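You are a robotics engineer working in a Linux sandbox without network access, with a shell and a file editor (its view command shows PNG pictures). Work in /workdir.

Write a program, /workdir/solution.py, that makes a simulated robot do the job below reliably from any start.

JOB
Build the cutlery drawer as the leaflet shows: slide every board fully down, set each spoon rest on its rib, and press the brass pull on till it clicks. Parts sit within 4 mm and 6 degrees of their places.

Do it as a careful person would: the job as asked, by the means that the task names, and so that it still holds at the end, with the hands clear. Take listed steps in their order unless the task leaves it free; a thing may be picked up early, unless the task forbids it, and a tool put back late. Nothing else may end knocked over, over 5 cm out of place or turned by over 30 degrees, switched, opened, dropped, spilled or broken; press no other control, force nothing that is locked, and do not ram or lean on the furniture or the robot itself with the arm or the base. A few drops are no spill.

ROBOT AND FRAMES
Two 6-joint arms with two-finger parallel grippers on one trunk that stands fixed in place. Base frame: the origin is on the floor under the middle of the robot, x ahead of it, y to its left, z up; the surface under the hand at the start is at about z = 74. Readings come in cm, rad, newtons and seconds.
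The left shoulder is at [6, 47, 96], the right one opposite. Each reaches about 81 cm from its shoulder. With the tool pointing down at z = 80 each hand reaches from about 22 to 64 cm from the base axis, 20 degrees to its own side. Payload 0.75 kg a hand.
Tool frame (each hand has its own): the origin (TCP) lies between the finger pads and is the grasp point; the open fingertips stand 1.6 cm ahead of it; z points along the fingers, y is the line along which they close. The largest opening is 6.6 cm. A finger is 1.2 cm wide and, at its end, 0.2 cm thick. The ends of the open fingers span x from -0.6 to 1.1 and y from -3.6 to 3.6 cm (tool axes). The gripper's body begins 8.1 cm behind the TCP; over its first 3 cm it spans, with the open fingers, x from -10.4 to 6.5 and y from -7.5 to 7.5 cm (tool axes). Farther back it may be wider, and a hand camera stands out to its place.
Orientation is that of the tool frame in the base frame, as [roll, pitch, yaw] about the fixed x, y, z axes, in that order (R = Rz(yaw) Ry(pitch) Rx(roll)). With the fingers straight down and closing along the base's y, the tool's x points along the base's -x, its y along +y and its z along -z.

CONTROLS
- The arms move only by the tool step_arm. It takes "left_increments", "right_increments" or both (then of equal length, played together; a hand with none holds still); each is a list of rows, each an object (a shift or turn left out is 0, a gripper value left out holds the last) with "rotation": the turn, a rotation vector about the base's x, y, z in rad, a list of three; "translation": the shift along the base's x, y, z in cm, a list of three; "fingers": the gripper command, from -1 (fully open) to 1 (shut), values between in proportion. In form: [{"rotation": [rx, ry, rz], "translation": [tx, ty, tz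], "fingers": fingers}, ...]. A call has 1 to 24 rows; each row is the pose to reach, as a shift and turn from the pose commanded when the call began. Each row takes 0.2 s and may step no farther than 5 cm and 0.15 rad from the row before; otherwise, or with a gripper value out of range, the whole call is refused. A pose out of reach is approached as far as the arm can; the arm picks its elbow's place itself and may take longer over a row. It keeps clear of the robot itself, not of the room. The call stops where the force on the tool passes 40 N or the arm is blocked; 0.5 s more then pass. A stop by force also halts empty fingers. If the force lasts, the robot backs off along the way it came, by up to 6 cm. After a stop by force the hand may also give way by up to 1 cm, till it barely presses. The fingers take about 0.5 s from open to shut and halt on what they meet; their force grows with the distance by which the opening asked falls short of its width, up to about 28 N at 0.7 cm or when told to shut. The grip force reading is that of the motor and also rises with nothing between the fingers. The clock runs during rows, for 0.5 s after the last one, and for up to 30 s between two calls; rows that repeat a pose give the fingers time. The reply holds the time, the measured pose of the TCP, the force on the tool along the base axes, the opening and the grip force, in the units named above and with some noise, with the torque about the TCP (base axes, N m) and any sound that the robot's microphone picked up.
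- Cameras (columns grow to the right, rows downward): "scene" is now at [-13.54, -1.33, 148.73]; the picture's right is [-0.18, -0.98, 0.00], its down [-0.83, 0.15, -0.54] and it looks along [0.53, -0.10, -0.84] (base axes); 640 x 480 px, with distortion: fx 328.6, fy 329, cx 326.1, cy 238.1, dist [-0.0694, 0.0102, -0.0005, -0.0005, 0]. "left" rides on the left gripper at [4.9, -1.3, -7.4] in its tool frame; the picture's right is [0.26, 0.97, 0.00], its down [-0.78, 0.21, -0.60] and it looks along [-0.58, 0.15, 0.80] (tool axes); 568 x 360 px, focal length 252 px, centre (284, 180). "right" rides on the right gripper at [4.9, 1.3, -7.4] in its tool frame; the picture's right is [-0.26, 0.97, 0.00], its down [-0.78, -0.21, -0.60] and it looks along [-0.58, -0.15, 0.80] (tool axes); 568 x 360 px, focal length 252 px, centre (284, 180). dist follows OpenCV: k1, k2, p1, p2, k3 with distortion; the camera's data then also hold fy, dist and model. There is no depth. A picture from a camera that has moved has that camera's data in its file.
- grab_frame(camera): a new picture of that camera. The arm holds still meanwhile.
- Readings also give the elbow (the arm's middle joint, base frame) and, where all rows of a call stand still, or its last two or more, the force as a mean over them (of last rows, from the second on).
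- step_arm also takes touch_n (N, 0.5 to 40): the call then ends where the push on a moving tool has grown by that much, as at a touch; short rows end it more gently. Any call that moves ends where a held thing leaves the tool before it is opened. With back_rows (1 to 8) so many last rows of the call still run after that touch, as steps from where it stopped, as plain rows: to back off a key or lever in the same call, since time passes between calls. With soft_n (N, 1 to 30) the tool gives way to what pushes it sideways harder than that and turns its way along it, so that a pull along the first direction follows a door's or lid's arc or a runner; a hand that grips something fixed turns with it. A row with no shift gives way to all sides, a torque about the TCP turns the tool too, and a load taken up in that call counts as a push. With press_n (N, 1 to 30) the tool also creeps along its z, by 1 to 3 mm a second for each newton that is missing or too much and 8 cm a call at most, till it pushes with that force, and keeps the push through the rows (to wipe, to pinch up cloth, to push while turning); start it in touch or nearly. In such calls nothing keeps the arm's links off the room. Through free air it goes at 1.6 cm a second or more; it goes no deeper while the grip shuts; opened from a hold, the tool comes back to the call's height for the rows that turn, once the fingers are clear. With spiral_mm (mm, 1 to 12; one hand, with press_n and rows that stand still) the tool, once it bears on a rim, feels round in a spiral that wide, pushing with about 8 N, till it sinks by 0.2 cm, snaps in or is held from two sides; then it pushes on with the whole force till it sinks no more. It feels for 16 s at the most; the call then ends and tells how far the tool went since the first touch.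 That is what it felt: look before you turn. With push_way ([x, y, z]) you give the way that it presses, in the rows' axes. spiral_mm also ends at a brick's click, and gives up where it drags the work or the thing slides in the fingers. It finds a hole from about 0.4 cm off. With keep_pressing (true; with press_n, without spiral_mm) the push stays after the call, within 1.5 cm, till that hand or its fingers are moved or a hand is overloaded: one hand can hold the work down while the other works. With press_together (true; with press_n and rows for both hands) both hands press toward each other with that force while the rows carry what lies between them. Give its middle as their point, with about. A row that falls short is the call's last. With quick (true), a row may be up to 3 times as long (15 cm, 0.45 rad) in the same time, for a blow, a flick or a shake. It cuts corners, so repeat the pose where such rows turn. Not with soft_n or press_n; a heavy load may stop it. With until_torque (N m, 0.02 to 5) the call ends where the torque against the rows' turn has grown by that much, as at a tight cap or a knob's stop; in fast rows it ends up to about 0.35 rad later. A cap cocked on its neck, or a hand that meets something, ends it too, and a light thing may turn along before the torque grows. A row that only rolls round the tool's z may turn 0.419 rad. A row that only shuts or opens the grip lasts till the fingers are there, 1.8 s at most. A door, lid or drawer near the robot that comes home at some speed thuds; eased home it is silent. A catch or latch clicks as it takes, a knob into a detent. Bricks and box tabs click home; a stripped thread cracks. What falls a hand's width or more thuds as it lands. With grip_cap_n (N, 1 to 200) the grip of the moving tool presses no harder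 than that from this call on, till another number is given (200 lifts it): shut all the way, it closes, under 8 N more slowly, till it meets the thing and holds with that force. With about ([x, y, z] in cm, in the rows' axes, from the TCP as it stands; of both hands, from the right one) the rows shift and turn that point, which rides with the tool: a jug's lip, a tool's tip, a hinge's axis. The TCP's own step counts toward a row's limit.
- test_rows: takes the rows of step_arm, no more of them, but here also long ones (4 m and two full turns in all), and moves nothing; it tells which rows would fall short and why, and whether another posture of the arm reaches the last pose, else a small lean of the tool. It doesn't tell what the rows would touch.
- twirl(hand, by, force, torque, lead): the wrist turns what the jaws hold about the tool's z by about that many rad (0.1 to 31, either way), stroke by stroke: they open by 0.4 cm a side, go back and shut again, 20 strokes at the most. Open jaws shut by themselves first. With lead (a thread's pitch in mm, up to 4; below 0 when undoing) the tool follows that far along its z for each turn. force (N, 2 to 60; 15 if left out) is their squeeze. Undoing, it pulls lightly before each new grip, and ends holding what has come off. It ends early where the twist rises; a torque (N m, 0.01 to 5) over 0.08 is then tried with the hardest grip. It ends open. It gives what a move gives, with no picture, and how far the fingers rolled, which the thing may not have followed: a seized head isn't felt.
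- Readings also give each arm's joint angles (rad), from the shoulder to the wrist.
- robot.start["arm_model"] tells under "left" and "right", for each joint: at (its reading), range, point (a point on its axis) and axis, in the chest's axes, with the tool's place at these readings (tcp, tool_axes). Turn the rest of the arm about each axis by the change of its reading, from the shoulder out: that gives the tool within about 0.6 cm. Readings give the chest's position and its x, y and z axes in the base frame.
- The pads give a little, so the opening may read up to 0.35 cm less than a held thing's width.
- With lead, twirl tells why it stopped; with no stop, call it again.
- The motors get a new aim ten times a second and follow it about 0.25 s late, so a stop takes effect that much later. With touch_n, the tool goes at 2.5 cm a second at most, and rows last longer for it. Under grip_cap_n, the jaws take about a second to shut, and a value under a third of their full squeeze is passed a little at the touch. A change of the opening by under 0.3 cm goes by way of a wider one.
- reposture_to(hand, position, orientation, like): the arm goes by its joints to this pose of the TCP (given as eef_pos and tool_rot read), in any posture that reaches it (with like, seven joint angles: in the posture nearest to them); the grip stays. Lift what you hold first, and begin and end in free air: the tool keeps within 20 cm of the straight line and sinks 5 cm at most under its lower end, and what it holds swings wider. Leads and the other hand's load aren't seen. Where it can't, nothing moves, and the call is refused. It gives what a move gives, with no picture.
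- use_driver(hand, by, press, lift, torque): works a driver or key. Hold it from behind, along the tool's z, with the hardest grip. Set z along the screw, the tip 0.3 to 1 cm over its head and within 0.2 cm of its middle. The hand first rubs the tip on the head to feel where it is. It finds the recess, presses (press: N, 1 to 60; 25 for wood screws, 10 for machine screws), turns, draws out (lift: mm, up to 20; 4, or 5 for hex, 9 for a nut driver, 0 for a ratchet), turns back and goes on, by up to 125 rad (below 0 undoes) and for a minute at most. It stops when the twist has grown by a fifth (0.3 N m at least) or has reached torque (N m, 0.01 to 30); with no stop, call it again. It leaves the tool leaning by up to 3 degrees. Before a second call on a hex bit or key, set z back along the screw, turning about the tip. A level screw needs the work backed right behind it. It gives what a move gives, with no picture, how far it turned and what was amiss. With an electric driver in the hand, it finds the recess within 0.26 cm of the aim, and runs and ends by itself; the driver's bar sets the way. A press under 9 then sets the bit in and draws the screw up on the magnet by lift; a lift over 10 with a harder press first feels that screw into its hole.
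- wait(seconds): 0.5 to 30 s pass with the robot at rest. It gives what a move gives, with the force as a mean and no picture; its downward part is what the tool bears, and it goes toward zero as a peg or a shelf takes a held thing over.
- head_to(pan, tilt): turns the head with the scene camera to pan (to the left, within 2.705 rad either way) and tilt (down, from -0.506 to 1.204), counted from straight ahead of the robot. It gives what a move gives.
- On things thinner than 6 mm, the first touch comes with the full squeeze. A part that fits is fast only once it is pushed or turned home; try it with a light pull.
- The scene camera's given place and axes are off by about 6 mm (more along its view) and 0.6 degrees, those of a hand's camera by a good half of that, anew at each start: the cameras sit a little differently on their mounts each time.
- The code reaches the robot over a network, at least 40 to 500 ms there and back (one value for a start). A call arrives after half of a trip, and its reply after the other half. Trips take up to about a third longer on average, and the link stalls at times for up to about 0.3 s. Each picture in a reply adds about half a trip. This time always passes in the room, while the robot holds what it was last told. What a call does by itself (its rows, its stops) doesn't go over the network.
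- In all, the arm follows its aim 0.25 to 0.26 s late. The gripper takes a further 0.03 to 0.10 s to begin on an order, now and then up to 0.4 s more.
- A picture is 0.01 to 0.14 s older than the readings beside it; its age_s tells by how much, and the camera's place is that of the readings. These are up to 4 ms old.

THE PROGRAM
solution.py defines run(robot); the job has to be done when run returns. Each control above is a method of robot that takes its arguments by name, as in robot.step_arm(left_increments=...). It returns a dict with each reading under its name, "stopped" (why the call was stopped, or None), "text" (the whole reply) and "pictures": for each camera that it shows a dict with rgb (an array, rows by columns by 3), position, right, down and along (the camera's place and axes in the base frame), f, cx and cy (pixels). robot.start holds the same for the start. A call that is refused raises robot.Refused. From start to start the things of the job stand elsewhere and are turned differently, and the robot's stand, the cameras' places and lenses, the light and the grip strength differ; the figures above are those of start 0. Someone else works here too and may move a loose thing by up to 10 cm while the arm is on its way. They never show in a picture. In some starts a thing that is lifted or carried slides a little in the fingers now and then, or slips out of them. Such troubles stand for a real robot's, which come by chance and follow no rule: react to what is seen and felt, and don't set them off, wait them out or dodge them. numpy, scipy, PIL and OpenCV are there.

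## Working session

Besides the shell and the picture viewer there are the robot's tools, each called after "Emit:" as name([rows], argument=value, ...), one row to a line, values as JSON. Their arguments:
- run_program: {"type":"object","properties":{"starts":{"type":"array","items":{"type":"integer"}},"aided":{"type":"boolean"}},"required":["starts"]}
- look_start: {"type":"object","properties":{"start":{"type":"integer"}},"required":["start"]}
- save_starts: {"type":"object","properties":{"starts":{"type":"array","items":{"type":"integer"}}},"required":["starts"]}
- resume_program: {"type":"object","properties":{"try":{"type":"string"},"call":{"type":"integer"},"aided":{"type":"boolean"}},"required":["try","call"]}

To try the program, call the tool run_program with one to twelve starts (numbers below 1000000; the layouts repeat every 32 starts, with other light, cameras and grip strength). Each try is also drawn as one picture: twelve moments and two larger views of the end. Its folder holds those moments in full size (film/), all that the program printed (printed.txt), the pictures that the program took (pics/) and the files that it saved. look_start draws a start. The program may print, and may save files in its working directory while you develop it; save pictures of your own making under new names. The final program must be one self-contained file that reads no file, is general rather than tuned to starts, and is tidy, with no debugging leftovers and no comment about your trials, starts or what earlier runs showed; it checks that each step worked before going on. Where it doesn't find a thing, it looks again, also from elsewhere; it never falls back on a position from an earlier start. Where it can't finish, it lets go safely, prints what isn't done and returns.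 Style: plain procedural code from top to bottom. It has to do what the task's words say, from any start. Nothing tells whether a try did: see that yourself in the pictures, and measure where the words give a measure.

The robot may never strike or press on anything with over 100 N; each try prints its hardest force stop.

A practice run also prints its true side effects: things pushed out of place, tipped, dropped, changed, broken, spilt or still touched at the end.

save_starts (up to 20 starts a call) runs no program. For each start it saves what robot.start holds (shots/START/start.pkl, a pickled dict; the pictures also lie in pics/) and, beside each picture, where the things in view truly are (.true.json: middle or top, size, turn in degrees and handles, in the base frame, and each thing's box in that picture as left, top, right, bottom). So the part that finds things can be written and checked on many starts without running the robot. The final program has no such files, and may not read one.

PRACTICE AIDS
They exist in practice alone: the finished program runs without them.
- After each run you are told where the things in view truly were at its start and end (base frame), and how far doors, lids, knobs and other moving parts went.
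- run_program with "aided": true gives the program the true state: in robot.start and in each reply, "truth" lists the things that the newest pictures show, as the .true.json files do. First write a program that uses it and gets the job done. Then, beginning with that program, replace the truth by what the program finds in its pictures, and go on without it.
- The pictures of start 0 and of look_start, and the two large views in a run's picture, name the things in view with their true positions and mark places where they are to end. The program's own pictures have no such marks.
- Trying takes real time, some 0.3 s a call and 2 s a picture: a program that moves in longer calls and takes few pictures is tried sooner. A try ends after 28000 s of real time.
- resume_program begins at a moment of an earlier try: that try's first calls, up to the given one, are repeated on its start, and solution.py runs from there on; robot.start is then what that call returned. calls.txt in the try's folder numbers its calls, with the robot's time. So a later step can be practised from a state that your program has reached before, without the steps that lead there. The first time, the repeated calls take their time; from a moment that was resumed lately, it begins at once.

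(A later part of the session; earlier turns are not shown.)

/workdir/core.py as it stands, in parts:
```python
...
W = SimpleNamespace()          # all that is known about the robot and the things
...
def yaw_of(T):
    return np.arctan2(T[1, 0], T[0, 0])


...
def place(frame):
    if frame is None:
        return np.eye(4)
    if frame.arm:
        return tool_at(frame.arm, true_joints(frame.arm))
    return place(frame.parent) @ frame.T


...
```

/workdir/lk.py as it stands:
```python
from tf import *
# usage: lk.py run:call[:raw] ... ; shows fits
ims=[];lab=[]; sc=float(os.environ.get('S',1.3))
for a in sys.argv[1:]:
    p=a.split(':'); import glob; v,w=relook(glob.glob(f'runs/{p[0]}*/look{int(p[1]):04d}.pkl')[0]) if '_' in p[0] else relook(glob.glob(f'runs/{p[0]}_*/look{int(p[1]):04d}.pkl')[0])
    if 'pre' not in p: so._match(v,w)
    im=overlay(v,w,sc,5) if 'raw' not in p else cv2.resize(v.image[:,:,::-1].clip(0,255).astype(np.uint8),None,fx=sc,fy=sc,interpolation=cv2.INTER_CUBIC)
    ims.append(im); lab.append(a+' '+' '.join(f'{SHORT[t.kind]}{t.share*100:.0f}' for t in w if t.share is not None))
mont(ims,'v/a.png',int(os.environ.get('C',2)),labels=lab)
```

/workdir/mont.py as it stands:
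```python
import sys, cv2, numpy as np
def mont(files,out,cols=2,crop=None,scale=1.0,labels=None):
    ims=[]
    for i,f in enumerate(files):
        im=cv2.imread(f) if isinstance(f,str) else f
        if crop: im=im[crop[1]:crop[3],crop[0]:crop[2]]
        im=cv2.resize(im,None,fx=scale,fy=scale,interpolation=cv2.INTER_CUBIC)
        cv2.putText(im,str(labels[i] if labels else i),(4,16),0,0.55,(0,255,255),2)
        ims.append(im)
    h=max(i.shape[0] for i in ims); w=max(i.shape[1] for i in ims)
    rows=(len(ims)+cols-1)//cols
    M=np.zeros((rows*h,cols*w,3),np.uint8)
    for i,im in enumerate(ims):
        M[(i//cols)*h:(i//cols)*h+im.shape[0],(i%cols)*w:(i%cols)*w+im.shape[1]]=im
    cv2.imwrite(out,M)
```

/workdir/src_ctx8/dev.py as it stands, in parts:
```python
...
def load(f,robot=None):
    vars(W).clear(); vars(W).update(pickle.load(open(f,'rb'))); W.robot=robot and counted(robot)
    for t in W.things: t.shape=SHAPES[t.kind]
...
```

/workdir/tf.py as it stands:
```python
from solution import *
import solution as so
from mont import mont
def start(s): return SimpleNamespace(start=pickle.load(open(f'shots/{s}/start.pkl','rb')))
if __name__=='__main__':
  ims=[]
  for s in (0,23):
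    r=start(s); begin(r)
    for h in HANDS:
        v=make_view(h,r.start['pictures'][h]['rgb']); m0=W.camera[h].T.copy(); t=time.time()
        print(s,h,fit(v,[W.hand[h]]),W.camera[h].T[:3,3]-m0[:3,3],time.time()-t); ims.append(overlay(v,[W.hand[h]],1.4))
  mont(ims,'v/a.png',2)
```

View /workdir/v/l0.png

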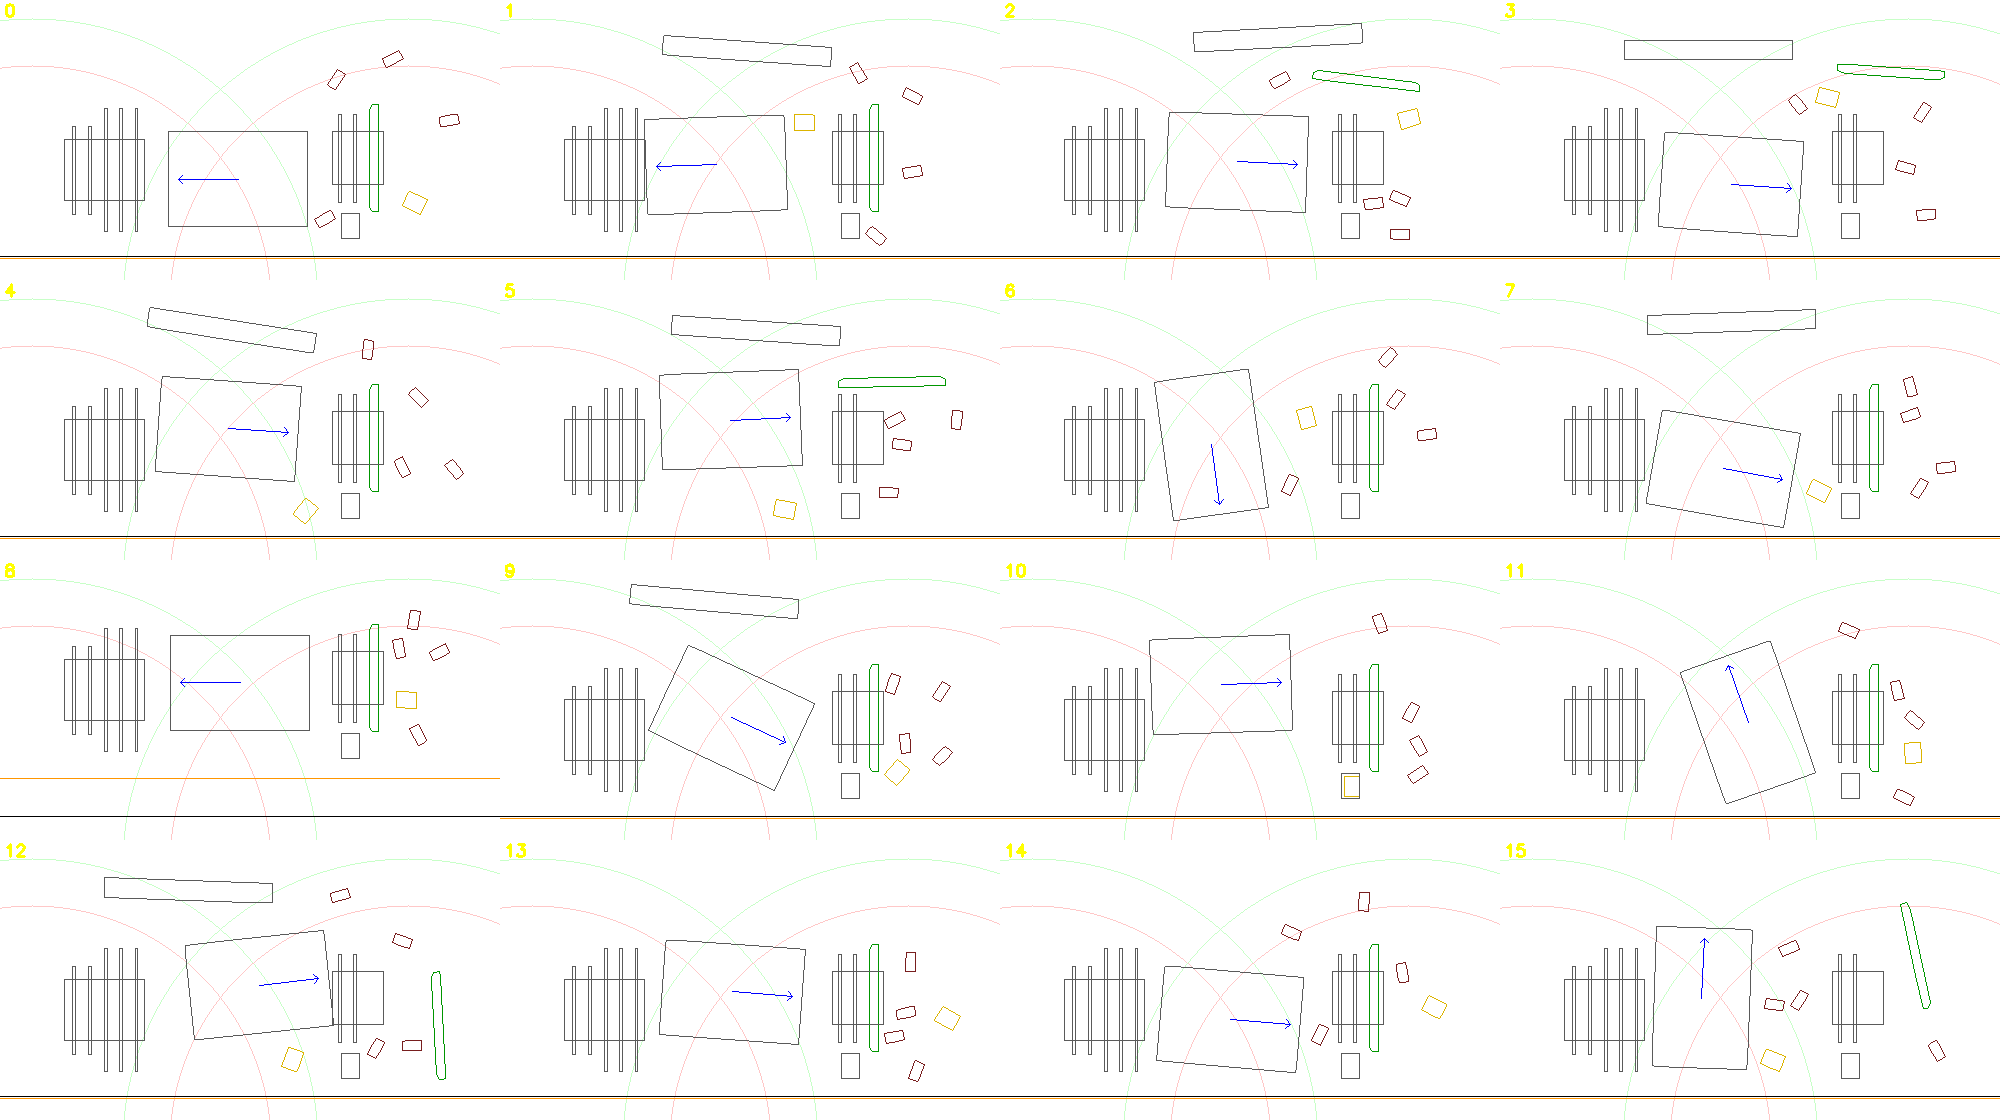

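View /workdir/v/l1.png

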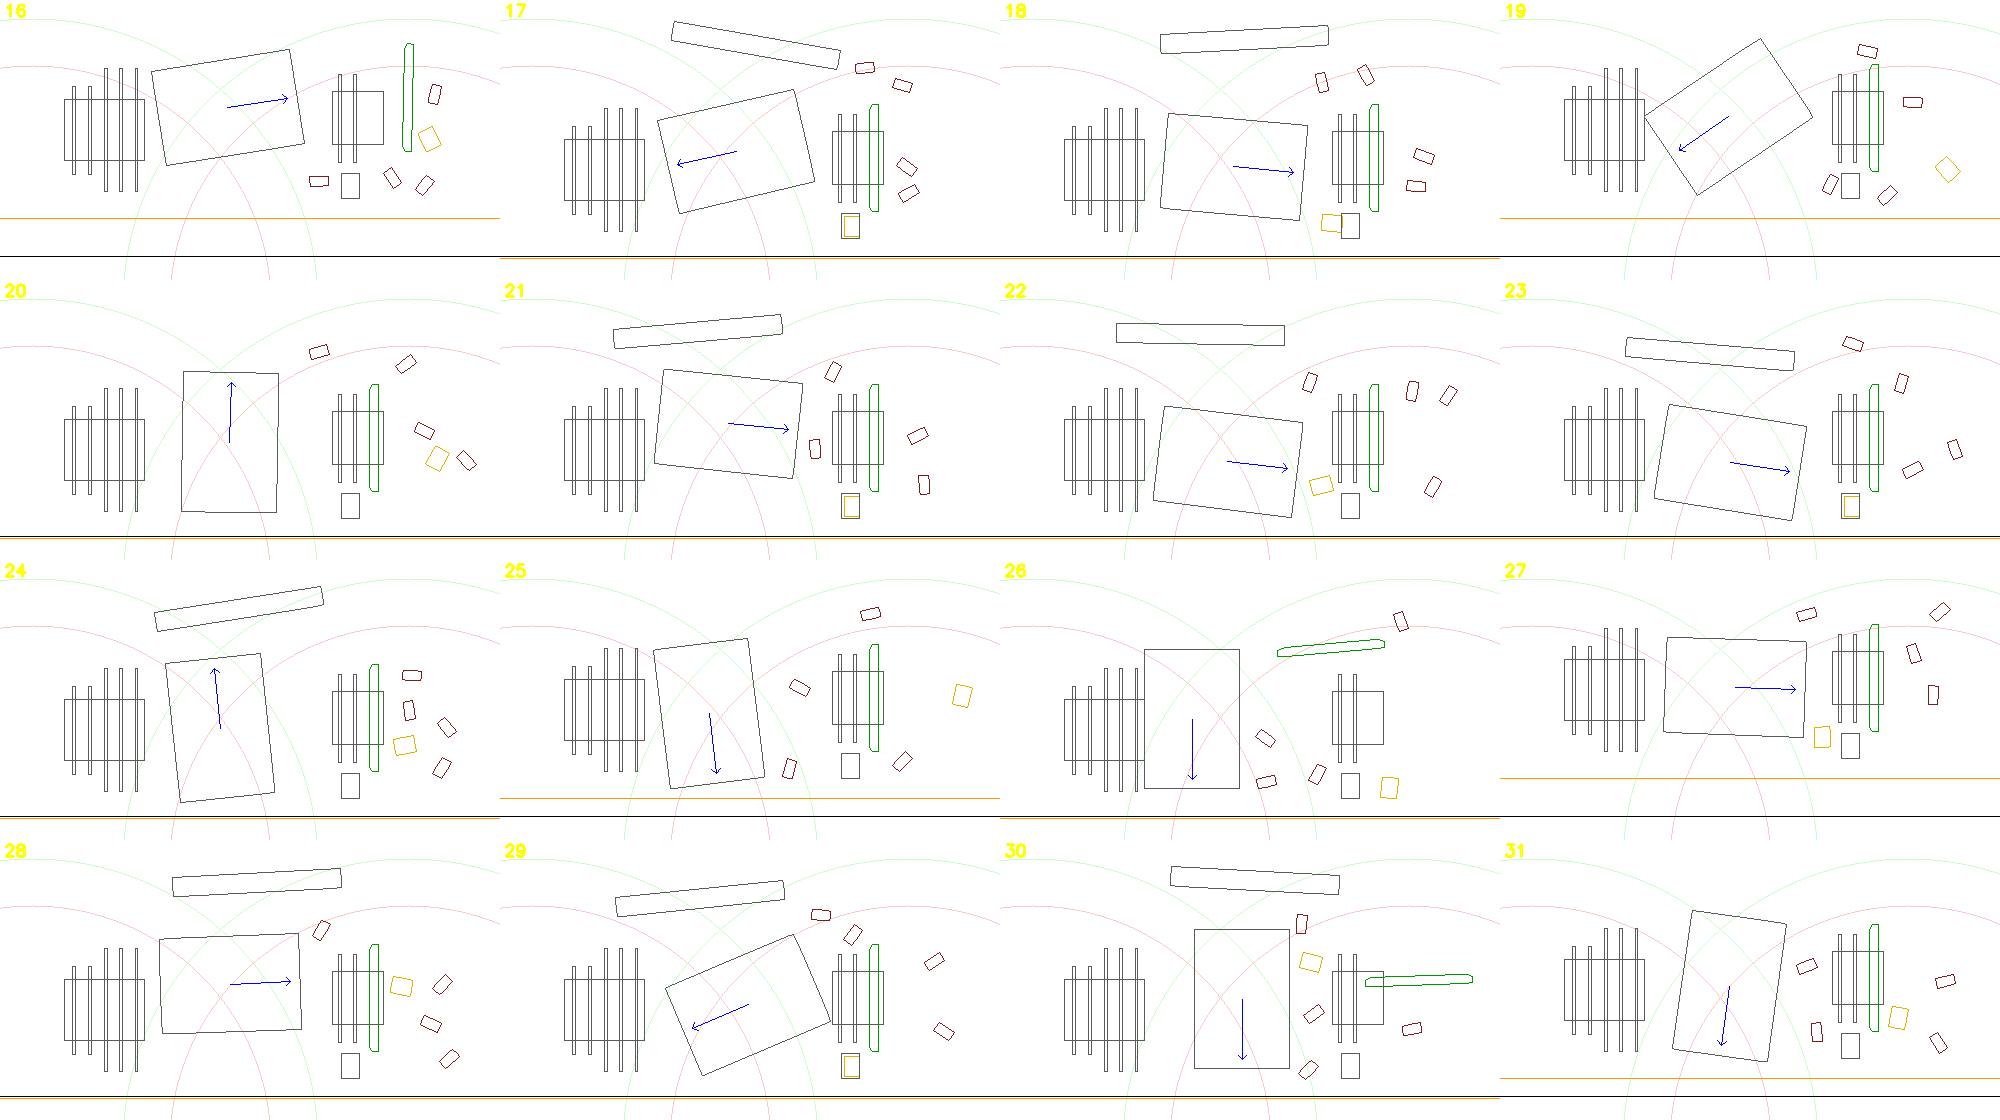

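```bash
cd /workdir && grep -H "STOP\|SOUND" runs/03[0-3]_*/log.txt | grep -v "snap\|click" | cut -c1-220; grep -c "" runs/03[23]_*/log.txt | tr '\n' ' '; echo; grep -H "find_again\|regrip\|set_down" runs/03[23]_*/log.txt | sed 's/ cpu.*//; s/runs.//; s/.log.txt//' | awk '{k=$1; sub(/:.*/,"",k); if(k!=p){printf "\n%s: ",k; p=k}; $1=""; printf "%s;", $0}' | cut -c1-400
```

```text
runs/031_start100/log.txt:[1982] STOP stopped in row 14 (right hand): the force on the tool passed its limit at 40 N (the readings are from after the stop); the commanded pose is now the measured one []
runs/031_start97/log.txt:[1206] STOP None ["left hand out of reach, approached as far as the arm can: row 1 (row 1: the arm would meet the robot's body; short by 2.0 cm and 0.105 rad)"]
runs/031_start97/log.txt:[1222] STOP stopped in row 3 (left hand): the arm was blocked (forearm on the robot's body); the commanded pose is now the measured one ["left hand out of reach, approached as far as the arm can:
runs/031_start97/log.txt:[2174] STOP stopped in row 14 (right hand): the force on the tool passed its limit at 40 N (the readings are from after the stop); the commanded pose is now the measured one []
runs/031_start97/log.txt:[2190] STOP stopped in row 12 (right hand): the force on the tool passed its limit at 40 N (the readings are from after the stop); the commanded pose is now the measured one []
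runs/031_start97/log.txt:[2198] STOP stopped in row 6 (right hand): the force on the tool passed its limit at 40 N (the readings are from after the stop); the commanded pose is now the measured one []
runs/031_start97/log.txt:[2205] STOP stopped in row 6 (right hand): the force on the tool passed its limit at 40 N (the readings are from after the stop); the commanded pose is now the measured one []
runs/031_start97/log.txt:[2431] STOP stopped in row 7 (right hand): the force on the tool passed its limit at 40 N (the readings are from after the stop); the commanded pose is now the measured one []
runs/031_start97/log.txt:[2435] STOP stopped in row 3 (right hand): the force on the tool passed its limit at 40 N (the readings are from after the stop); the commanded pose is now the measured one []
runs/031_start97/log.txt:[2437] STOP stopped in row 4 (right hand): the force on the tool passed its limit at 40 N (the readings are from after the stop); the commanded pose is now the measured one []
runs/031_start97/log.txt:[2439] STOP stopped in row 4 (right hand): the force on the tool passed its limit at 40 N (the readings are from after the stop); the commanded pose is now the measured one []
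runs/031_start97/log.txt:[2440] STOP stopped in row 4 (right hand): the force on the tool passed its limit at 40 N (the readings are from after the stop); the commanded pose is now the measured one []
runs/031_start97/log.txt:[2564] STOP stopped in row 9 (right hand): the force on the tool passed its limit at 40 N (the readings are from after the stop); the commanded pose is now the measured one []
runs/031_start97/log.txt:[2569] STOP stopped in row 3 (right hand): the force on the tool passed its limit at 40 N (the readings are from after the stop); the commanded pose is now the measured one []
runs/031_start97/log.txt:[2572] STOP stopped in row 3 (right hand): the force on the tool passed its limit at 40 N (the readings are from after the stop); the commanded pose is now the measured one []
runs/031_start97/log.txt:[2573] STOP stopped in row 5 (right hand): the force on the tool passed its limit at 40 N (the readings are from after the stop); the commanded pose is now the measured one []
runs/031_start97/log.txt:[2574] STOP stopped in row 5 (right hand): the force on the tool passed its limit at 40 N (the readings are from after the stop); the commanded pose is now the measured one []
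runs/032_start104/log.txt:[2300] STOP stopped in row 8 (right hand): the force on the tool passed its limit at 50 N (the readings are from after the stop); the commanded pose is now the measured one []
runs/032_start114/log.txt:[1587] STOP stopped in row 13 (right hand): the force on the tool passed its limit at 41 N (the readings are from after the stop); the commanded pose is now the measured one []
runs/032_start114/log.txt:[1597] STOP stopped in row 4 (right hand): the force on the tool passed its limit at 40 N (the readings are from after the stop); the commanded pose is now the measured one []
runs/032_start114/log.txt:[1599] STOP stopped in row 9 (right hand): the force on the tool passed its limit at 40 N (the readings are from after the stop); the commanded pose is now the measured one []
runs/032_start114/log.txt:[1603] STOP stopped in row 12 (right hand): the force on the tool passed its limit at 40 N (the readings are from after the stop); the commanded pose is now the measured one []
runs/032_start114/log.txt:[1606] STOP stopped in row 11 (right hand): the force on the tool passed its limit at 40 N (the readings are from after the stop); the commanded pose is now the measured one []
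runs/032_start114/log.txt:[1610] STOP stopped in row 12 (right hand): the force on the tool passed its limit at 40 N (the readings are from after the stop); the commanded pose is now the measured one []
runs/032_start114/log.txt:[1614] STOP None ["right hand out of reach, approached as far as the arm can: row 6 (row 6: the arm would meet the robot's body; short by 0.4 cm and 0.0 rad)"]
runs/032_start114/log.txt:[1622] STOP None ["right hand out of reach, approached as far as the arm can: row 1 (row 1: the arm would meet the robot's body; short by 2.0 cm and 0.035 rad)"]
runs/032_start114/log.txt:[1624] STOP None ["right hand out of reach, approached as far as the arm can: row 1 (row 1: the arm would meet the robot's body; short by 1.9 cm and 0.035 rad)"]
runs/032_start114/log.txt:[1626] STOP None ["right hand out of reach, approached as far as the arm can: row 1 (row 1: the arm would meet the robot's body; short by 1.9 cm and 0.035 rad)"]
runs/032_start114/log.txt:[1628] STOP None ["right hand out of reach, approached as far as the arm can: row 1 (row 1: the arm would meet the robot's body; short by 1.8 cm and 0.035 rad)"]
runs/032_start114/log.txt:[1629] STOP None ["right hand out of reach, approached as far as the arm can: row 1 (row 1: the arm would meet the robot's body; short by 1.6 cm and 0.017 rad)"]
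runs/032_start114/log.txt:[1631] STOP None ["right hand out of reach, approached as far as the arm can: row 1 (row 1: the arm would meet the robot's body; short by 1.6 cm and 0.017 rad)"]
runs/032_start114/log.txt:[1632] STOP None ["right hand out of reach, approached as far as the arm can: row 1 (row 1: the arm would meet the robot's body; short by 1.7 cm and 0.017 rad)"]
runs/032_start114/log.txt:[1634] STOP None ["right hand out of reach, approached as far as the arm can: row 1 (row 1: the arm would meet the robot's body; short by 2.2 cm and 0.035 rad)"]
runs/032_start114/log.txt:[1636] STOP None ["right hand out of reach, approached as far as the arm can: row 1 (row 1: the arm would meet the robot's body; short by 1.9 cm and 0.035 rad)"]
runs/032_start114/log.txt:[1637] STOP None ["right hand out of reach, approached as far as the arm can: row 1 (row 1: the arm would meet the robot's body; short by 2.0 cm and 0.035 rad)"]
runs/032_start114/log.txt:[1639] STOP None ["right hand out of reach, approached as far as the arm can: row 1 (row 1: the arm would meet the robot's body; short by 2.0 cm and 0.035 rad)"]
runs/032_start114/log.txt:[1640] STOP None ["right hand out of reach, approached as far as the arm can: row 1 (row 1: the arm would meet the robot's body; short by 1.7 cm and 0.035 rad)"]
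runs/032_start114/log.txt:[1642] STOP None ["right hand out of reach, approached as far as the arm can: row 1 (row 1: the arm would meet the robot's body; short by 1.6 cm and 0.017 rad)"]
runs/032_start114/log.txt:[1644] STOP None ["right hand out of reach, approached as far as the arm can: row 1 (row 1: the arm would meet the robot's body; short by 1.7 cm and 0.017 rad)"]
runs/032_start114/log.txt:[1645] STOP None ["right hand out of reach, approached as far as the arm can: row 1 (row 1: the arm would meet the robot's body; short by 1.6 cm and 0.017 rad)"]
runs/032_start114/log.txt:[1647] STOP None ["right hand out of reach, approached as far as the arm can: row 1 (row 1: the arm would meet the robot's body; short by 2.1 cm and 0.035 rad)"]
runs/032_start114/log.txt:[1654] STOP None ["right hand out of reach, approached as far as the arm can: row 1 (row 1: the arm would meet the robot's body; short by 2.0 cm and 0.035 rad)"]
runs/032_start114/log.txt:[1656] STOP None ["right hand out of reach, approached as far as the arm can: row 1 (row 1: the arm would meet the robot's body; short by 1.9 cm and 0.035 rad)"]
runs/032_start114/log.txt:[1658] STOP None ["right hand out of reach, approached as far as the arm can: row 1 (row 1: the arm would meet the robot's body; short by 1.9 cm and 0.035 rad)"]
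runs/032_start114/log.txt:[1659] STOP None ["right hand out of reach, approached as far as the arm can: row 1 (row 1: the arm would meet the robot's body; short by 1.7 cm and 0.035 rad)"]
runs/032_start114/log.txt:[1661] STOP None ["right hand out of reach, approached as far as the arm can: row 1 (row 1: the arm would meet the robot's body; short by 1.7 cm and 0.017 rad)"]
runs/032_start114/log.txt:[1663] STOP None ["right hand out of reach, approached as far as the arm can: row 1 (row 1: the arm would meet the robot's body; short by 1.6 cm and 0.017 rad)"]
runs/032_start114/log.txt:[1664] STOP None ["right hand out of reach, approached as far as the arm can: row 1 (row 1: the arm would meet the robot's body; short by 1.6 cm and 0.017 rad)"]
runs/032_start114/log.txt:[1666] STOP None ["right hand out of reach, approached as far as the arm can: row 1 (row 1: the arm would meet the robot's body; short by 2.1 cm and 0.035 rad)"]
runs/032_start114/log.txt:[1667] STOP None ["right hand out of reach, approached as far as the arm can: row 1 (row 1: the arm would meet the robot's body; short by 2.0 cm and 0.035 rad)"]
runs/032_start114/log.txt:[1669] STOP None ["right hand out of reach, approached as far as the arm can: row 1 (row 1: the arm would meet the robot's body; short by 1.9 cm and 0.035 rad)"]
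runs/032_start114/log.txt:[1670] STOP None ["right hand out of reach, approached as far as the arm can: row 1 (row 1: the arm would meet the robot's body; short by 1.9 cm and 0.035 rad)"]
runs/032_start114/log.txt:[1672] STOP None ["right hand out of reach, approached as far as the arm can: row 1 (row 1: the arm would meet the robot's body; short by 1.8 cm and 0.035 rad)"]
runs/032_start114/log.txt:[1673] STOP None ["right hand out of reach, approached as far as the arm can: row 1 (row 1: the arm would meet the robot's body; short by 1.6 cm and 0.017 rad)"]
runs/032_start114/log.txt:[1675] STOP None ["right hand out of reach, approached as far as the arm can: row 1 (row 1: the arm would meet the robot's body; short by 1.7 cm and 0.017 rad)"]
runs/032_start114/log.txt:[1676] STOP None ["right hand out of reach, approached as far as the arm can: row 1 (row 1: the arm would meet the robot's body; short by 1.7 cm and 0.017 rad)"]
runs/032_start114/log.txt:[1678] STOP None ["right hand out of reach, approached as far as the arm can: row 1 (row 1: the arm would meet the robot's body; short by 2.1 cm and 0.035 rad)"]
runs/032_start114/log.txt:[1694] STOP None ["right hand out of reach, approached as far as the arm can: row 1 (row 1: the arm would meet the robot's body; short by 0.7 cm and 0.0 rad)"]
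runs/032_start114/log.txt:[1701] STOP None ["right hand out of reach, approached as far as the arm can: row 1 (row 1: the arm would meet the robot's body; short by 1.8 cm and 0.017 rad)"]
runs/032_start114/log.txt:[1703] STOP None ["right hand out of reach, approached as far as the arm can: row 1 (row 1: the arm would meet the robot's body; short by 1.9 cm and 0.017 rad)"]
runs/032_start114/log.txt:[1705] STOP None ["right hand out of reach, approached as far as the arm can: row 1 (row 1: the arm would meet the robot's body; short by 1.8 cm and 0.017 rad)"]
runs/032_start114/log.txt:[1706] STOP None ["right hand out of reach, approached as far as the arm can: row 1 (row 1: the arm would meet the robot's body; short by 2.0 cm and 0.035 rad)"]
runs/032_start114/log.txt:[1708] STOP None ["right hand out of reach, approached as far as the arm can: row 1 (row 1: the arm would meet the robot's body; short by 1.6 cm and 0.017 rad)"]
runs/032_start114/log.txt:[1709] STOP None ["right hand out of reach, approached as far as the arm can: row 1 (row 1: the arm would meet the robot's body; short by 1.6 cm and 0.017 rad)"]
runs/032_start114/log.txt:[1711] STOP None ["right hand out of reach, approached as far as the arm can: row 1 (row 1: the arm would meet the robot's body; short by 1.7 cm and 0.017 rad)"]
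runs/032_start114/log.txt:[1712] STOP None ["right hand out of reach, approached as far as the arm can: row 1 (row 1: the arm would meet the robot's body; short by 2.2 cm and 0.035 rad)"]
runs/032_start114/log.txt:[1714] STOP None ["right hand out of reach, approached as far as the arm can: row 1 (row 1: the arm would meet the robot's body; short by 1.7 cm and 0.017 rad)"]
runs/032_start114/log.txt:[1716] STOP None ["right hand out of reach, approached as far as the arm can: row 1 (row 1: the arm would meet the robot's body; short by 1.9 cm and 0.017 rad)"]
runs/032_start114/log.txt:[1717] STOP None ["right hand out of reach, approached as far as the arm can: row 1 (row 1: the arm would meet the robot's body; short by 1.7 cm and 0.017 rad)"]
runs/032_start114/log.txt:[1719] STOP None ["right hand out of reach, approached as far as the arm can: row 1 (row 1: the arm would meet the robot's body; short by 2.0 cm and 0.035 rad)"]
runs/032_start114/log.txt:[1720] STOP None ["right hand out of reach, approached as far as the arm can: row 1 (row 1: the arm would meet the robot's body; short by 1.6 cm and 0.017 rad)"]
runs/032_start114/log.txt:[1722] STOP None ["right hand out of reach, approached as far as the arm can: row 1 (row 1: the arm would meet the robot's body; short by 1.6 cm and 0.017 rad)"]
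runs/032_start114/log.txt:[1723] STOP None ["right hand out of reach, approached as far as the arm can: row 1 (row 1: the arm would meet the robot's body; short by 1.6 cm and 0.017 rad)"]
runs/032_start114/log.txt:[1725] STOP None ["right hand out of reach, approached as far as the arm can: row 1 (row 1: the arm would meet the robot's body; short by 2.3 cm and 0.035 rad)"]
runs/032_start114/log.txt:[1732] STOP None ["right hand out of reach, approached as far as the arm can: row 1 (row 1: the arm would meet the robot's body; short by 1.7 cm and 0.017 rad)"]
runs/032_start114/log.txt:[1734] STOP None ["right hand out of reach, approached as far as the arm can: row 1 (row 1: the arm would meet the robot's body; short by 1.9 cm and 0.035 rad)"]
runs/032_start114/log.txt:[1736] STOP None ["right hand out of reach, approached as far as the arm can: row 1 (row 1: the arm would meet the robot's body; short by 1.9 cm and 0.035 rad)"]
runs/032_start114/log.txt:[1738] STOP None ["right hand out of reach, approached as far as the arm can: row 1 (row 1: the arm would meet the robot's body; short by 2.3 cm and 0.035 rad)"]
runs/032_start114/log.txt:[1739] STOP None ["right hand out of reach, approached as far as the arm can: row 1 (row 1: the arm would meet the robot's body; short by 1.6 cm and 0.017 rad)"]
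< truncated lines 80-168 >
... 1: the arm would meet the robot's body; short by 1.1 cm and 0.017 rad)"]
runs/032_start114/log.txt:[2160] STOP None ["right hand out of reach, approached as far as the arm can: row 1 (row 1: the arm would meet the robot's body; short by 1.2 cm and 0.017 rad)"]
runs/032_start114/log.txt:[2164] STOP None ["right hand out of reach, approached as far as the arm can: row 1 (row 1: the arm would meet the robot's body; short by 0.6 cm and 0.017 rad)"]
runs/032_start114/log.txt:[2166] STOP None ["right hand out of reach, approached as far as the arm can: row 1 (row 1: the arm would meet the robot's body; short by 0.7 cm and 0.017 rad)"]
runs/032_start114/log.txt:[2167] STOP None ["right hand out of reach, approached as far as the arm can: row 1 (row 1: the arm would meet the robot's body; short by 0.7 cm and 0.017 rad)"]
runs/032_start114/log.txt:[2169] STOP None ["right hand out of reach, approached as far as the arm can: row 1 (row 1: the arm would meet the robot's body; short by 0.8 cm and 0.017 rad)"]
runs/032_start114/log.txt:[2170] STOP None ["right hand out of reach, approached as far as the arm can: row 1 (row 1: the arm would meet the robot's body; short by 1.2 cm and 0.017 rad)"]
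runs/032_start114/log.txt:[2172] STOP None ["right hand out of reach, approached as far as the arm can: row 1 (row 1: the arm would meet the robot's body; short by 1.2 cm and 0.017 rad)"]
runs/032_start114/log.txt:[2173] STOP None ["right hand out of reach, approached as far as the arm can: row 1 (row 1: the arm would meet the robot's body; short by 1.1 cm and 0.017 rad)"]
runs/032_start114/log.txt:[2183] STOP None ["right hand out of reach, approached as far as the arm can: row 2 (row 2: the arm would meet the robot's body; short by 0.5 cm and 0.017 rad)"]
runs/032_start114/log.txt:[2185] STOP None ["right hand out of reach, approached as far as the arm can: row 1 (row 1: the arm would meet the robot's body; short by 0.7 cm and 0.017 rad)"]
runs/032_start114/log.txt:[2187] STOP None ["right hand out of reach, approached as far as the arm can: row 1 (row 1: the arm would meet the robot's body; short by 0.7 cm and 0.017 rad)"]
runs/032_start114/log.txt:[2188] STOP None ["right hand out of reach, approached as far as the arm can: row 1 (row 1: the arm would meet the robot's body; short by 0.9 cm and 0.017 rad)"]
runs/032_start114/log.txt:[2190] STOP None ["right hand out of reach, approached as far as the arm can: row 1 (row 1: the arm would meet the robot's body; short by 1.2 cm and 0.017 rad)"]
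runs/032_start114/log.txt:[2191] STOP None ["right hand out of reach, approached as far as the arm can: row 1 (row 1: the arm would meet the robot's body; short by 1.2 cm and 0.017 rad)"]
runs/032_start114/log.txt:[2192] STOP None ["right hand out of reach, approached as far as the arm can: row 1 (row 1: the arm would meet the robot's body; short by 1.2 cm and 0.017 rad)"]
runs/032_start114/log.txt:[2197] STOP None ["right hand out of reach, approached as far as the arm can: row 2 (row 2: the arm would meet the robot's body; short by 0.5 cm and 0.017 rad)"]
runs/032_start114/log.txt:[2198] STOP None ["right hand out of reach, approached as far as the arm can: row 1 (row 1: the arm would meet the robot's body; short by 0.8 cm and 0.017 rad)"]
runs/032_start114/log.txt:[2200] STOP None ["right hand out of reach, approached as far as the arm can: row 1 (row 1: the arm would meet the robot's body; short by 0.7 cm and 0.017 rad)"]
runs/032_start114/log.txt:[2201] STOP None ["right hand out of reach, approached as far as the arm can: row 1 (row 1: the arm would meet the robot's body; short by 0.4 cm and 0.017 rad)"]
runs/032_start114/log.txt:[2203] STOP None ["right hand out of reach, approached as far as the arm can: row 1 (row 1: the arm would meet the robot's body; short by 1.2 cm and 0.017 rad)"]
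runs/032_start114/log.txt:[2204] STOP None ["right hand out of reach, approached as far as the arm can: row 1 (row 1: the arm would meet the robot's body; short by 1.2 cm and 0.017 rad)"]
runs/032_start114/log.txt:[2206] STOP None ["right hand out of reach, approached as far as the arm can: row 1 (row 1: the arm would meet the robot's body; short by 1.2 cm and 0.017 rad)"]
runs/032_start114/log.txt:[2240] STOP stopped in row 10 (right hand): the force on the tool passed its limit at 40 N (the readings are from after the stop); the commanded pose is now the measured one []
runs/032_start114/log.txt:[2251] STOP stopped in row 19 (right hand): the force on the tool passed its limit at 40 N (the readings are from after the stop); the commanded pose is now the measured one []
runs/032_start114/log.txt:[2256] STOP stopped in row 19 (right hand): the force on the tool passed its limit at 40 N (the readings are from after the stop); the commanded pose is now the measured one []
runs/032_start114/log.txt:[2261] STOP stopped in row 18 (right hand): the force on the tool passed its limit at 40 N (the readings are from after the stop); the commanded pose is now the measured one []
runs/032_start114/log.txt:[2266] STOP stopped in row 21 (right hand): the force on the tool passed its limit at 45 N (the readings are from after the stop); the commanded pose is now the measured one []
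runs/032_start114/log.txt:[2272] STOP stopped in row 14 (right hand): the force on the tool passed its limit at 40 N (the readings are from after the stop); the commanded pose is now the measured one []
runs/032_start114/log.txt:[2282] STOP stopped in row 5 (right hand): the force on the tool passed its limit at 40 N (the readings are from after the stop); the commanded pose is now the measured one []
runs/032_start114/log.txt:[2290] STOP stopped in row 10 (right hand): the force on the tool passed its limit at 40 N (the readings are from after the stop); the commanded pose is now the measured one []
runs/032_start119/log.txt:[425] STOP None ["left hand out of reach, approached as far as the arm can: row 7 (row 7: the arm would meet the robot's body; short by 0.4 cm and 0.0 rad)"]
runs/032_start119/log.txt:[428] STOP None ["left hand out of reach, approached as far as the arm can: row 1 (row 1: the arm would meet the robot's body; short by 1.1 cm and 0.017 rad)"]
runs/032_start119/log.txt:[453] STOP None ["left hand out of reach, approached as far as the arm can: row 7 (row 7: the arm would meet the robot's body; short by 0.6 cm and 0.0 rad)"]
runs/032_start119/log.txt:[455] STOP None ["left hand out of reach, approached as far as the arm can: row 1 (row 1: the arm would meet the robot's body; short by 1.1 cm and 0.017 rad)"]
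runs/032_start119/log.txt:[491] STOP None ["left hand out of reach, approached as far as the arm can: row 5 (row 5: the arm would meet the robot's body; short by 0.5 cm and 0.0 rad)"]
runs/032_start119/log.txt:[517] STOP None ["left hand out of reach, approached as far as the arm can: row 4 (row 4: the arm would meet the robot's body; short by 0.4 cm and 0.0 rad)"]
runs/032_start119/log.txt:[548] STOP None ["left hand out of reach, approached as far as the arm can: row 4 (row 4: the arm would meet the robot's body; short by 0.3 cm and 0.0 rad)"]
runs/032_start119/log.txt:[574] STOP None ["left hand out of reach, approached as far as the arm can: row 4 (row 4: the arm would meet the robot's body; short by 0.6 cm and 0.0 rad)"]
runs/032_start119/log.txt:[642] STOP None ["left hand out of reach, approached as far as the arm can: row 24 (row 24: the arm would meet the robot's body; short by 0.1 cm and 0.07 rad)"]
runs/032_start119/log.txt:[664] STOP None ["left hand out of reach, approached as far as the arm can: row 14 (row 14: the arm would meet the robot's body; short by 0.1 cm and 0.052 rad)"]
runs/032_start119/log.txt:[675] STOP None ["left hand out of reach, approached as far as the arm can: row 23 (row 23: the arm would meet the robot's body; short by 0.2 cm and 0.07 rad)"]
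runs/032_start119/log.txt:[699] STOP None ["left hand out of reach, approached as far as the arm can: row 6 (row 6: the arm would meet the robot's body; short by 0.1 cm and 0.052 rad)"]
runs/032_start119/log.txt:[780] STOP None ["left hand out of reach, approached as far as the arm can: row 14 (row 14: the arm would meet the robot's body; short by 0.1 cm and 0.052 rad)"]
runs/032_start119/log.txt:[817] STOP None ["left hand out of reach, approached as far as the arm can: row 13 (row 13: the arm would meet the robot's body; short by 0.3 cm and 0.035 rad)"]
runs/032_start119/log.txt:[821] STOP None ["left hand out of reach, approached as far as the arm can: row 2 (row 2: the arm would meet the robot's body; short by 0.5 cm and 0.017 rad)"]
runs/032_start119/log.txt:[822] STOP None ["left hand out of reach, approached as far as the arm can: row 2 (row 2: the arm would meet the robot's body; short by 0.5 cm and 0.017 rad)"]
runs/032_start119/log.txt:[833] STOP None ["left hand out of reach, approached as far as the arm can: row 1 (row 1: the arm would meet the robot's body; short by 0.8 cm and 0.017 rad)"]
runs/032_start119/log.txt:[835] STOP None ["left hand out of reach, approached as far as the arm can: row 3 (row 3: the arm would meet the robot's body; short by 0.4 cm and 0.035 rad)"]
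runs/032_start119/log.txt:[836] STOP None ["left hand out of reach, approached as far as the arm can: row 2 (row 2: the arm would meet the robot's body; short by 0.5 cm and 0.052 rad)"]
runs/032_start119/log.txt:[838] STOP None ["left hand out of reach, approached as far as the arm can: row 3 (row 3: the arm would meet the robot's body; short by 0.5 cm and 0.052 rad)"]
runs/032_start119/log.txt:[916] STOP None ["left hand out of reach, approached as far as the arm can: row 8 (row 8: the arm would meet the robot's body; short by 0.4 cm and 0.017 rad)"]
runs/032_start8/log.txt:[2032] STOP stopped in row 11 (right hand): the force on the tool passed its limit at 40 N (the readings are from after the stop); the commanded pose is now the measured one []
runs/032_start8/log.txt:[2066] STOP stopped in row 10 (right hand): the force on the tool passed its limit at 42 N (the readings are from after the stop); the commanded pose is now the measured one []
runs/032_start8/log.txt:[2096] STOP stopped in row 10 (right hand): the force on the tool passed its limit at 40 N (the readings are from after the stop); the commanded pose is now the measured one []
runs/032_start8/log.txt:[2131] STOP stopped in row 9 (right hand): the force on the tool passed its limit at 40 N (the readings are from after the stop); the commanded pose is now the measured one []
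runs/032_start8/log.txt:[2156] STOP stopped in row 10 (right hand): the force on the tool passed its limit at 40 N (the readings are from after the stop); the commanded pose is now the measured one []
runs/032_start8/log.txt:[2826] STOP stopped in row 10 (right hand): the force on the tool passed its limit at 43 N (the readings are from after the stop); the commanded pose is now the measured one []
runs/032_start8/log.txt:[2865] STOP stopped in row 13 (right hand): the held thing left the tool; the commanded pose is now the measured one []
runs/033_start133/log.txt:[1539] STOP None ["right hand out of reach, approached as far as the arm can: row 2 (row 2: the arm would meet the robot's body; short by 0.5 cm and 0.0 rad)"]
runs/033_start133/log.txt:[1540] STOP None ["right hand out of reach, approached as far as the arm can: row 1 (row 1: the arm would meet the robot's body; short by 0.9 cm and 0.017 rad)"]
runs/033_start133/log.txt:[1541] STOP None ["right hand out of reach, approached as far as the arm can: row 1 (row 1: the arm would meet the robot's body; short by 0.9 cm and 0.017 rad)"]
runs/033_start136/log.txt:[409] STOP stopped in row 10 (left hand): the held thing left the tool; the commanded pose is now the measured one []
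runs/032_start104/log.txt:698 runs/032_start106/log.txt:756 runs/032_start111/log.txt:531 runs/032_start114/log.txt:1197 runs/032_start115/log.txt:541 runs/032_start119/log.txt:611 runs/032_start121/log.txt:722 runs/032_start126/log.txt:812 runs/032_start36/log.txt:618 runs/032_start8/log.txt:966 runs/032_start98/log.txt:605 runs/032_start99/log.txt:538 runs/033_start133/log.txt:523 runs/033_start134/log.txt:590 runs/033_start136/log.txt:442 runs/033_start137/log.txt:659 runs/033_start140/log.txt:992 runs/033_start145/log.txt:638 runs/033_start146/log.txt:344 runs/033_start149/log.txt:528 runs/033_start151/log.txt:323 runs/033_start154/log.txt:462 runs/033_start155/log.txt:668 runs/033_start157/log.txt:622 

032_start104:  find_again shell -> True; find_again shell -> True; find_again shell -> True; find_again shell -> True; find_again spoon rest -> True; set_down -> True; find_again front -> False;
032_start106:  find_again spoon rest -> True;
032_start111:  find_again front -> True;
032_start114:  set_down -> True; find_again front -> True; find_again front -> True; find_again front -> True; find_again front -> True;
032_start115:  set_down -> True; find_again spoon rest -> True;
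032_start119:  set_down -> True; find_again end board -> True; set_down -> True; set_down -> True; set_down -> True; set_down -> True; set_down -> True; set_down -> True; set_down -> True;
032_start121:  set_down -> True; set_down -> True;
032_start126:  set_down -> True;
032_start36:  find_again spoon rest -> True; set_down -> True;
032_start8:  find_again spoon rest -> True; set_down -> True; find_again shell -> True; set_down -> True; find_again front -> False;
032_start98:  find_again spoon rest -> True; set_down -> True; set_down -> True; find_again shell -> True; find_again shell -> True; find_again shell -> True;
033_start134:  set_down -> True; set_down -> True;
033_start136:  find_again end board -> True; set_down -> True; find_again end board -> True; set_down -> True; set_down -> True; set_down -> True; set_down -> True; regrip -> True; set_down -> True; set_down -> True;
033_start137:  set_down -> True;
033_start140:  set_down -> True; set_down -> True;
033_start145:  find_again spoon rest -> True; set_down -> True; set_down -> True; set_down -> True; set_down -> True; set_down -> True; find_again pull -> True;
033_start146:  find_again cross divider -> False;
033_start151:  set_down -> True; set_down -> True; set_down -> True; set_down -> True; set_down -> True; set_down -> True; set_down -> True; set_down -> True;
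033_start154:  find_again spoon rest -> False; find_again spoon rest -> False; find_again spoon rest -> False; regrip -> True; regrip -> True; regrip -> True; find_again spoon rest -> True; find_again end board -> True; set_down -> True; set_down -> True; set_down -> True; set_down -> True; set_down -> True; set_down -> True; set_down -> True;
033_start155:  set_down -> True; find_again spoon rest -> True; set_down -> True;
033_start157:  set_down -> True; set_down -> True;
```

```bash
cd /workdir && grep -n "WAY cross\|pick ->" runs/033_start146/log.txt | tail -4 | cut -c1-150; awk '/WAY cross/{c++} c>=1' runs/033_start146/log.txt | grep -v "enter\|sink\|put_\|hover" | sed 's/ \[[-0-9., ]*\]$//; s/ cpu.*//' | cut -c1-110 | head -64
```

```text
273:[874] WAY cross divider right 0 [ 0.    0.   -1.    2.73  0.    3.6 ] 6.8 real 1010
308:[1006] WAY cross divider right 1 [ 0.    0.   -1.    2.73  0.    3.6 ] 6.8 real 1129
[874] WAY cross divider right 0 [ 0.    0.   -1.    2.73  0.    3.6 ] 6.8 real 1010
[878]   look#394 right E56 L82 L110 C90 C90 r84 r81 S78 F84 s3.6 m82 
[881]   look#396 right E53 L84 L112 C80 C80 r90 S93 F87 s2.1 m82 
[888]   look#400 right E62 L94 L109 C57 C3 r84 r84 S66 F87 s3.2 m75 
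[888] pick  -> True
[908]   look#406 left C50 S73 E95 L71 L96 L79 s3.3 m79 
[908]  bring<g x 0.1 y -0.6 1.1 z 104.6 104.7 roll -0.1 inhand -1.7 sh 0.50
[914]   look#408 right C37 S68 E66 E84 L30 L95 L87 s3.4 m83 
[914]   look#409 left C60 S97 E89 E56 L71 L90 L63 s2.7 m76 
[914]  bring<g x 2.5 y -0.2 0.9 z 80.6 98.1 roll 0.4 inhand -6.1 sh 0.60
[923]   look#412 right C12 S65 E64 E84 L51 L92 L82 s1.7 m80 
[923]   look#413 left C62 S102 E31 E47 L85 L78 L87 s2.0 m83 
[923]  view_afresh<bring x -0.6 y 2.6 1.3 z 73.1 71.5 roll 0.5 inhand -5.9 sh 0.62
[923] bring  -> True
[937]   look#417 left C61 S102 E74 E45 L73 L76 L84 s2.4 m74 
[944]   look#420 left C61 S102 E75 E49 L73 L81 L85 s1.7 m76 
[956]   look#423 left C57 S100 E76 E49 L78 L79 L85 s1.7 m75 
[970]   look#427 left C48 S98 E79 E48 L89 L71 L83 s1.6 m86 
[974]   look#429 left C66 S99 E88 E47 L97 L66 L85 s1.4 m78 
[981] leave  -> None
[986]   look#435 right S63 E83 L51 L68 L80 C79 s2.7 m73 
[986]   look#435 left S97 E88 L77 L71 L97 C77 s2.5 m84 
[986]   look#435 right S63 E83 L51 L68 L80 C78 s2.8 m73 
[986]   look#435 left S97 E88 L78 L71 L96 C78 s2.7 m85 
[986] SITS True [-0.1 -3.0 0.7 -2.8 0.1 0.1] 0.78 true in shell [3.8  0.03 3.3 ] tilt 0 est
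[986] make_sure  -> True
[986] CHECKPOINT 6 call 435
[1006]   look#443 scene E76 E37 L62 L67 L81 C78 C88 r77 r69 S69 F88 P92 r93 r71 s2.2 m70 
[1006] WAY cross divider right 1 [ 0.    0.   -1.    2.73  0.    3.6 ] 6.8 real 1129
[1011]   look#445 right E63 L86 L110 C32 r85 r89 S74 F88 s2.2 m83 
[1014] pick  -> False
[1014] get_rid_of  -> None
[1014] CHECKPOINT 6f0 call 446
[1019]   look#449 scene E80 E36 L65 L76 L80 C75 C13 r83 r73 S69 F88 P92 r93 r71 s1.2 m77 
[1019]   look#450 scene E83 E36 L62 L75 L82 C77 r83 r73 S69 F88 P92 r93 r71 s1.0 m78 
[1019]   find scene cross divider 0.67/0.12 True [ 43. -34.] 5,-3,-6,-1°
[1029]   look#452 right E83 L77 L80 L69 r77 S89 F98 P81 r76 s3.9 m84 
[1029]   find right cross divider 0.48/0.12 False [ 43. -34.] 
[1029] inspect cross divider -> False
[1029]   find scene cross divider 0.68/0.12 True [62.  3.] 193,331,-6,-88°
[1037]   look#454 left S62 s0.6 m62 
[1037]   find left cross divider 0.00/0.12 False [62.  3.] 
[1037] inspect cross divider -> False
[1044]   look#456 right E158 L96 L163 r89 r87 S60 F89 r76 r88 s2.2 m91 
[1044]   find right cross divider 0.43/0.05 False [62.  3.] 
[1053]   look#459 right E92 L21 L97 L182 r79 r90 S73 F87 P83 r58 s3.6 m88 
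[1053]   find right cross divider 0.29/0.12 False [62.  3.] 
[1060]   look#461 right E96 E80 L148 L70 L72 C76 r88 S51 F87 P98 s1.5 m88 
[1060]   find right cross divider 0.46/0.01 False [62.  3.] 
[1073]   look#465 right E88 L62 L82 L92 C67 r91 r93 S75 F83 P77 r69 s2.3 m80 
[1073]   find right cross divider 0.73/0.12 True [ 43. -34.] 1,1,-2,-1°
[1083]   look#468 right E81 L83 r85 S78 F92 P97 s2.5 m86 
[1083]   find right cross divider 0.00/0.12 False [ 43. -34.] 
[1083] inspect cross divider -> False
[1089]   look#470 right E80 E78 L70 L70 L75 C82 r78 S91 F88 P117 r61 s1.8 m80 
[1089]   find right cross divider 0.50/0.08 False [ 43. -34.] 
[1104]   look#475 right E104 r84 S65 F95 P103 r86 r90 s1.7 m88 
[1104]   find right cross divider 0.38/0.04 False [ 43. -34.] 
[1116]   look#479 right r93 r91 S108 F85 r85 r87 s1.8 m90 
[1116]   find right cross divider 0.33/0.12 False [ 43. -34.] 
[1127]   look#483 right E138 E86 L82 L83 C122 r76 r91 S108 F73 r56 r89 s2.1 m88 
[1127]   find right cross divider 0.00/0.12 False [ 43. -34.] 
[1127] hunt cross divider  -> False
[1127] find_again cross divider -> False
```

```bash
cd /workdir && cat > t92.py <<'E'
from tf import *
for n in (394,396,400,406,443,445,449):
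    load(f'runs/033_start146/look{n:04d}.pkl')
    print(n,[(place(t)[:3,3].round(1),round(np.degrees(yaw_of(place(t)))),t.parent and (t.parent.kind or 'hand')) for t in W.things if t.kind=='cross divider'])
E
python t92.py; rm -f v/a.png; S=1.15 C=2 python lk.py 033_start146:400 033_start146:443:raw 033_start146:445:raw 033_start146:452:raw
```

```text
394 [(array([ 42.5, -30. ,  74.6]), 0, 'right rack'), (array([ 41.9, -30. ,  74.6]), 0, 'right rack')]
396 [(array([ 42.5, -30.1,  74.6]), 0, 'right rack'), (array([ 41.9, -30.1,  74.6]), 0, 'right rack')]
400 [(array([ 42.5, -30. ,  79.4]), 0, 'hand'), (array([ 41.9, -30.1,  74.6]), 0, 'right rack')]
406 [(array([37.1, -3.9, 85.3]), -161, 'hand'), (array([ 41.9, -30.1,  74.6]), 0, 'right rack')]
443 [(array([36.9, -3.6, 74.9]), -162, 'shell'), (array([ 41.9, -30.1,  74.6]), 0, 'right rack')]
445 [(array([37. , -3.6, 74.9]), -162, 'shell'), (array([ 41.9, -30.1,  74.6]), 0, 'right rack')]
449 [(array([37. , -3.6, 74.9]), -162, 'shell'), (array([ 41.9, -30.1,  74.6]), 0, 'right rack')]
```

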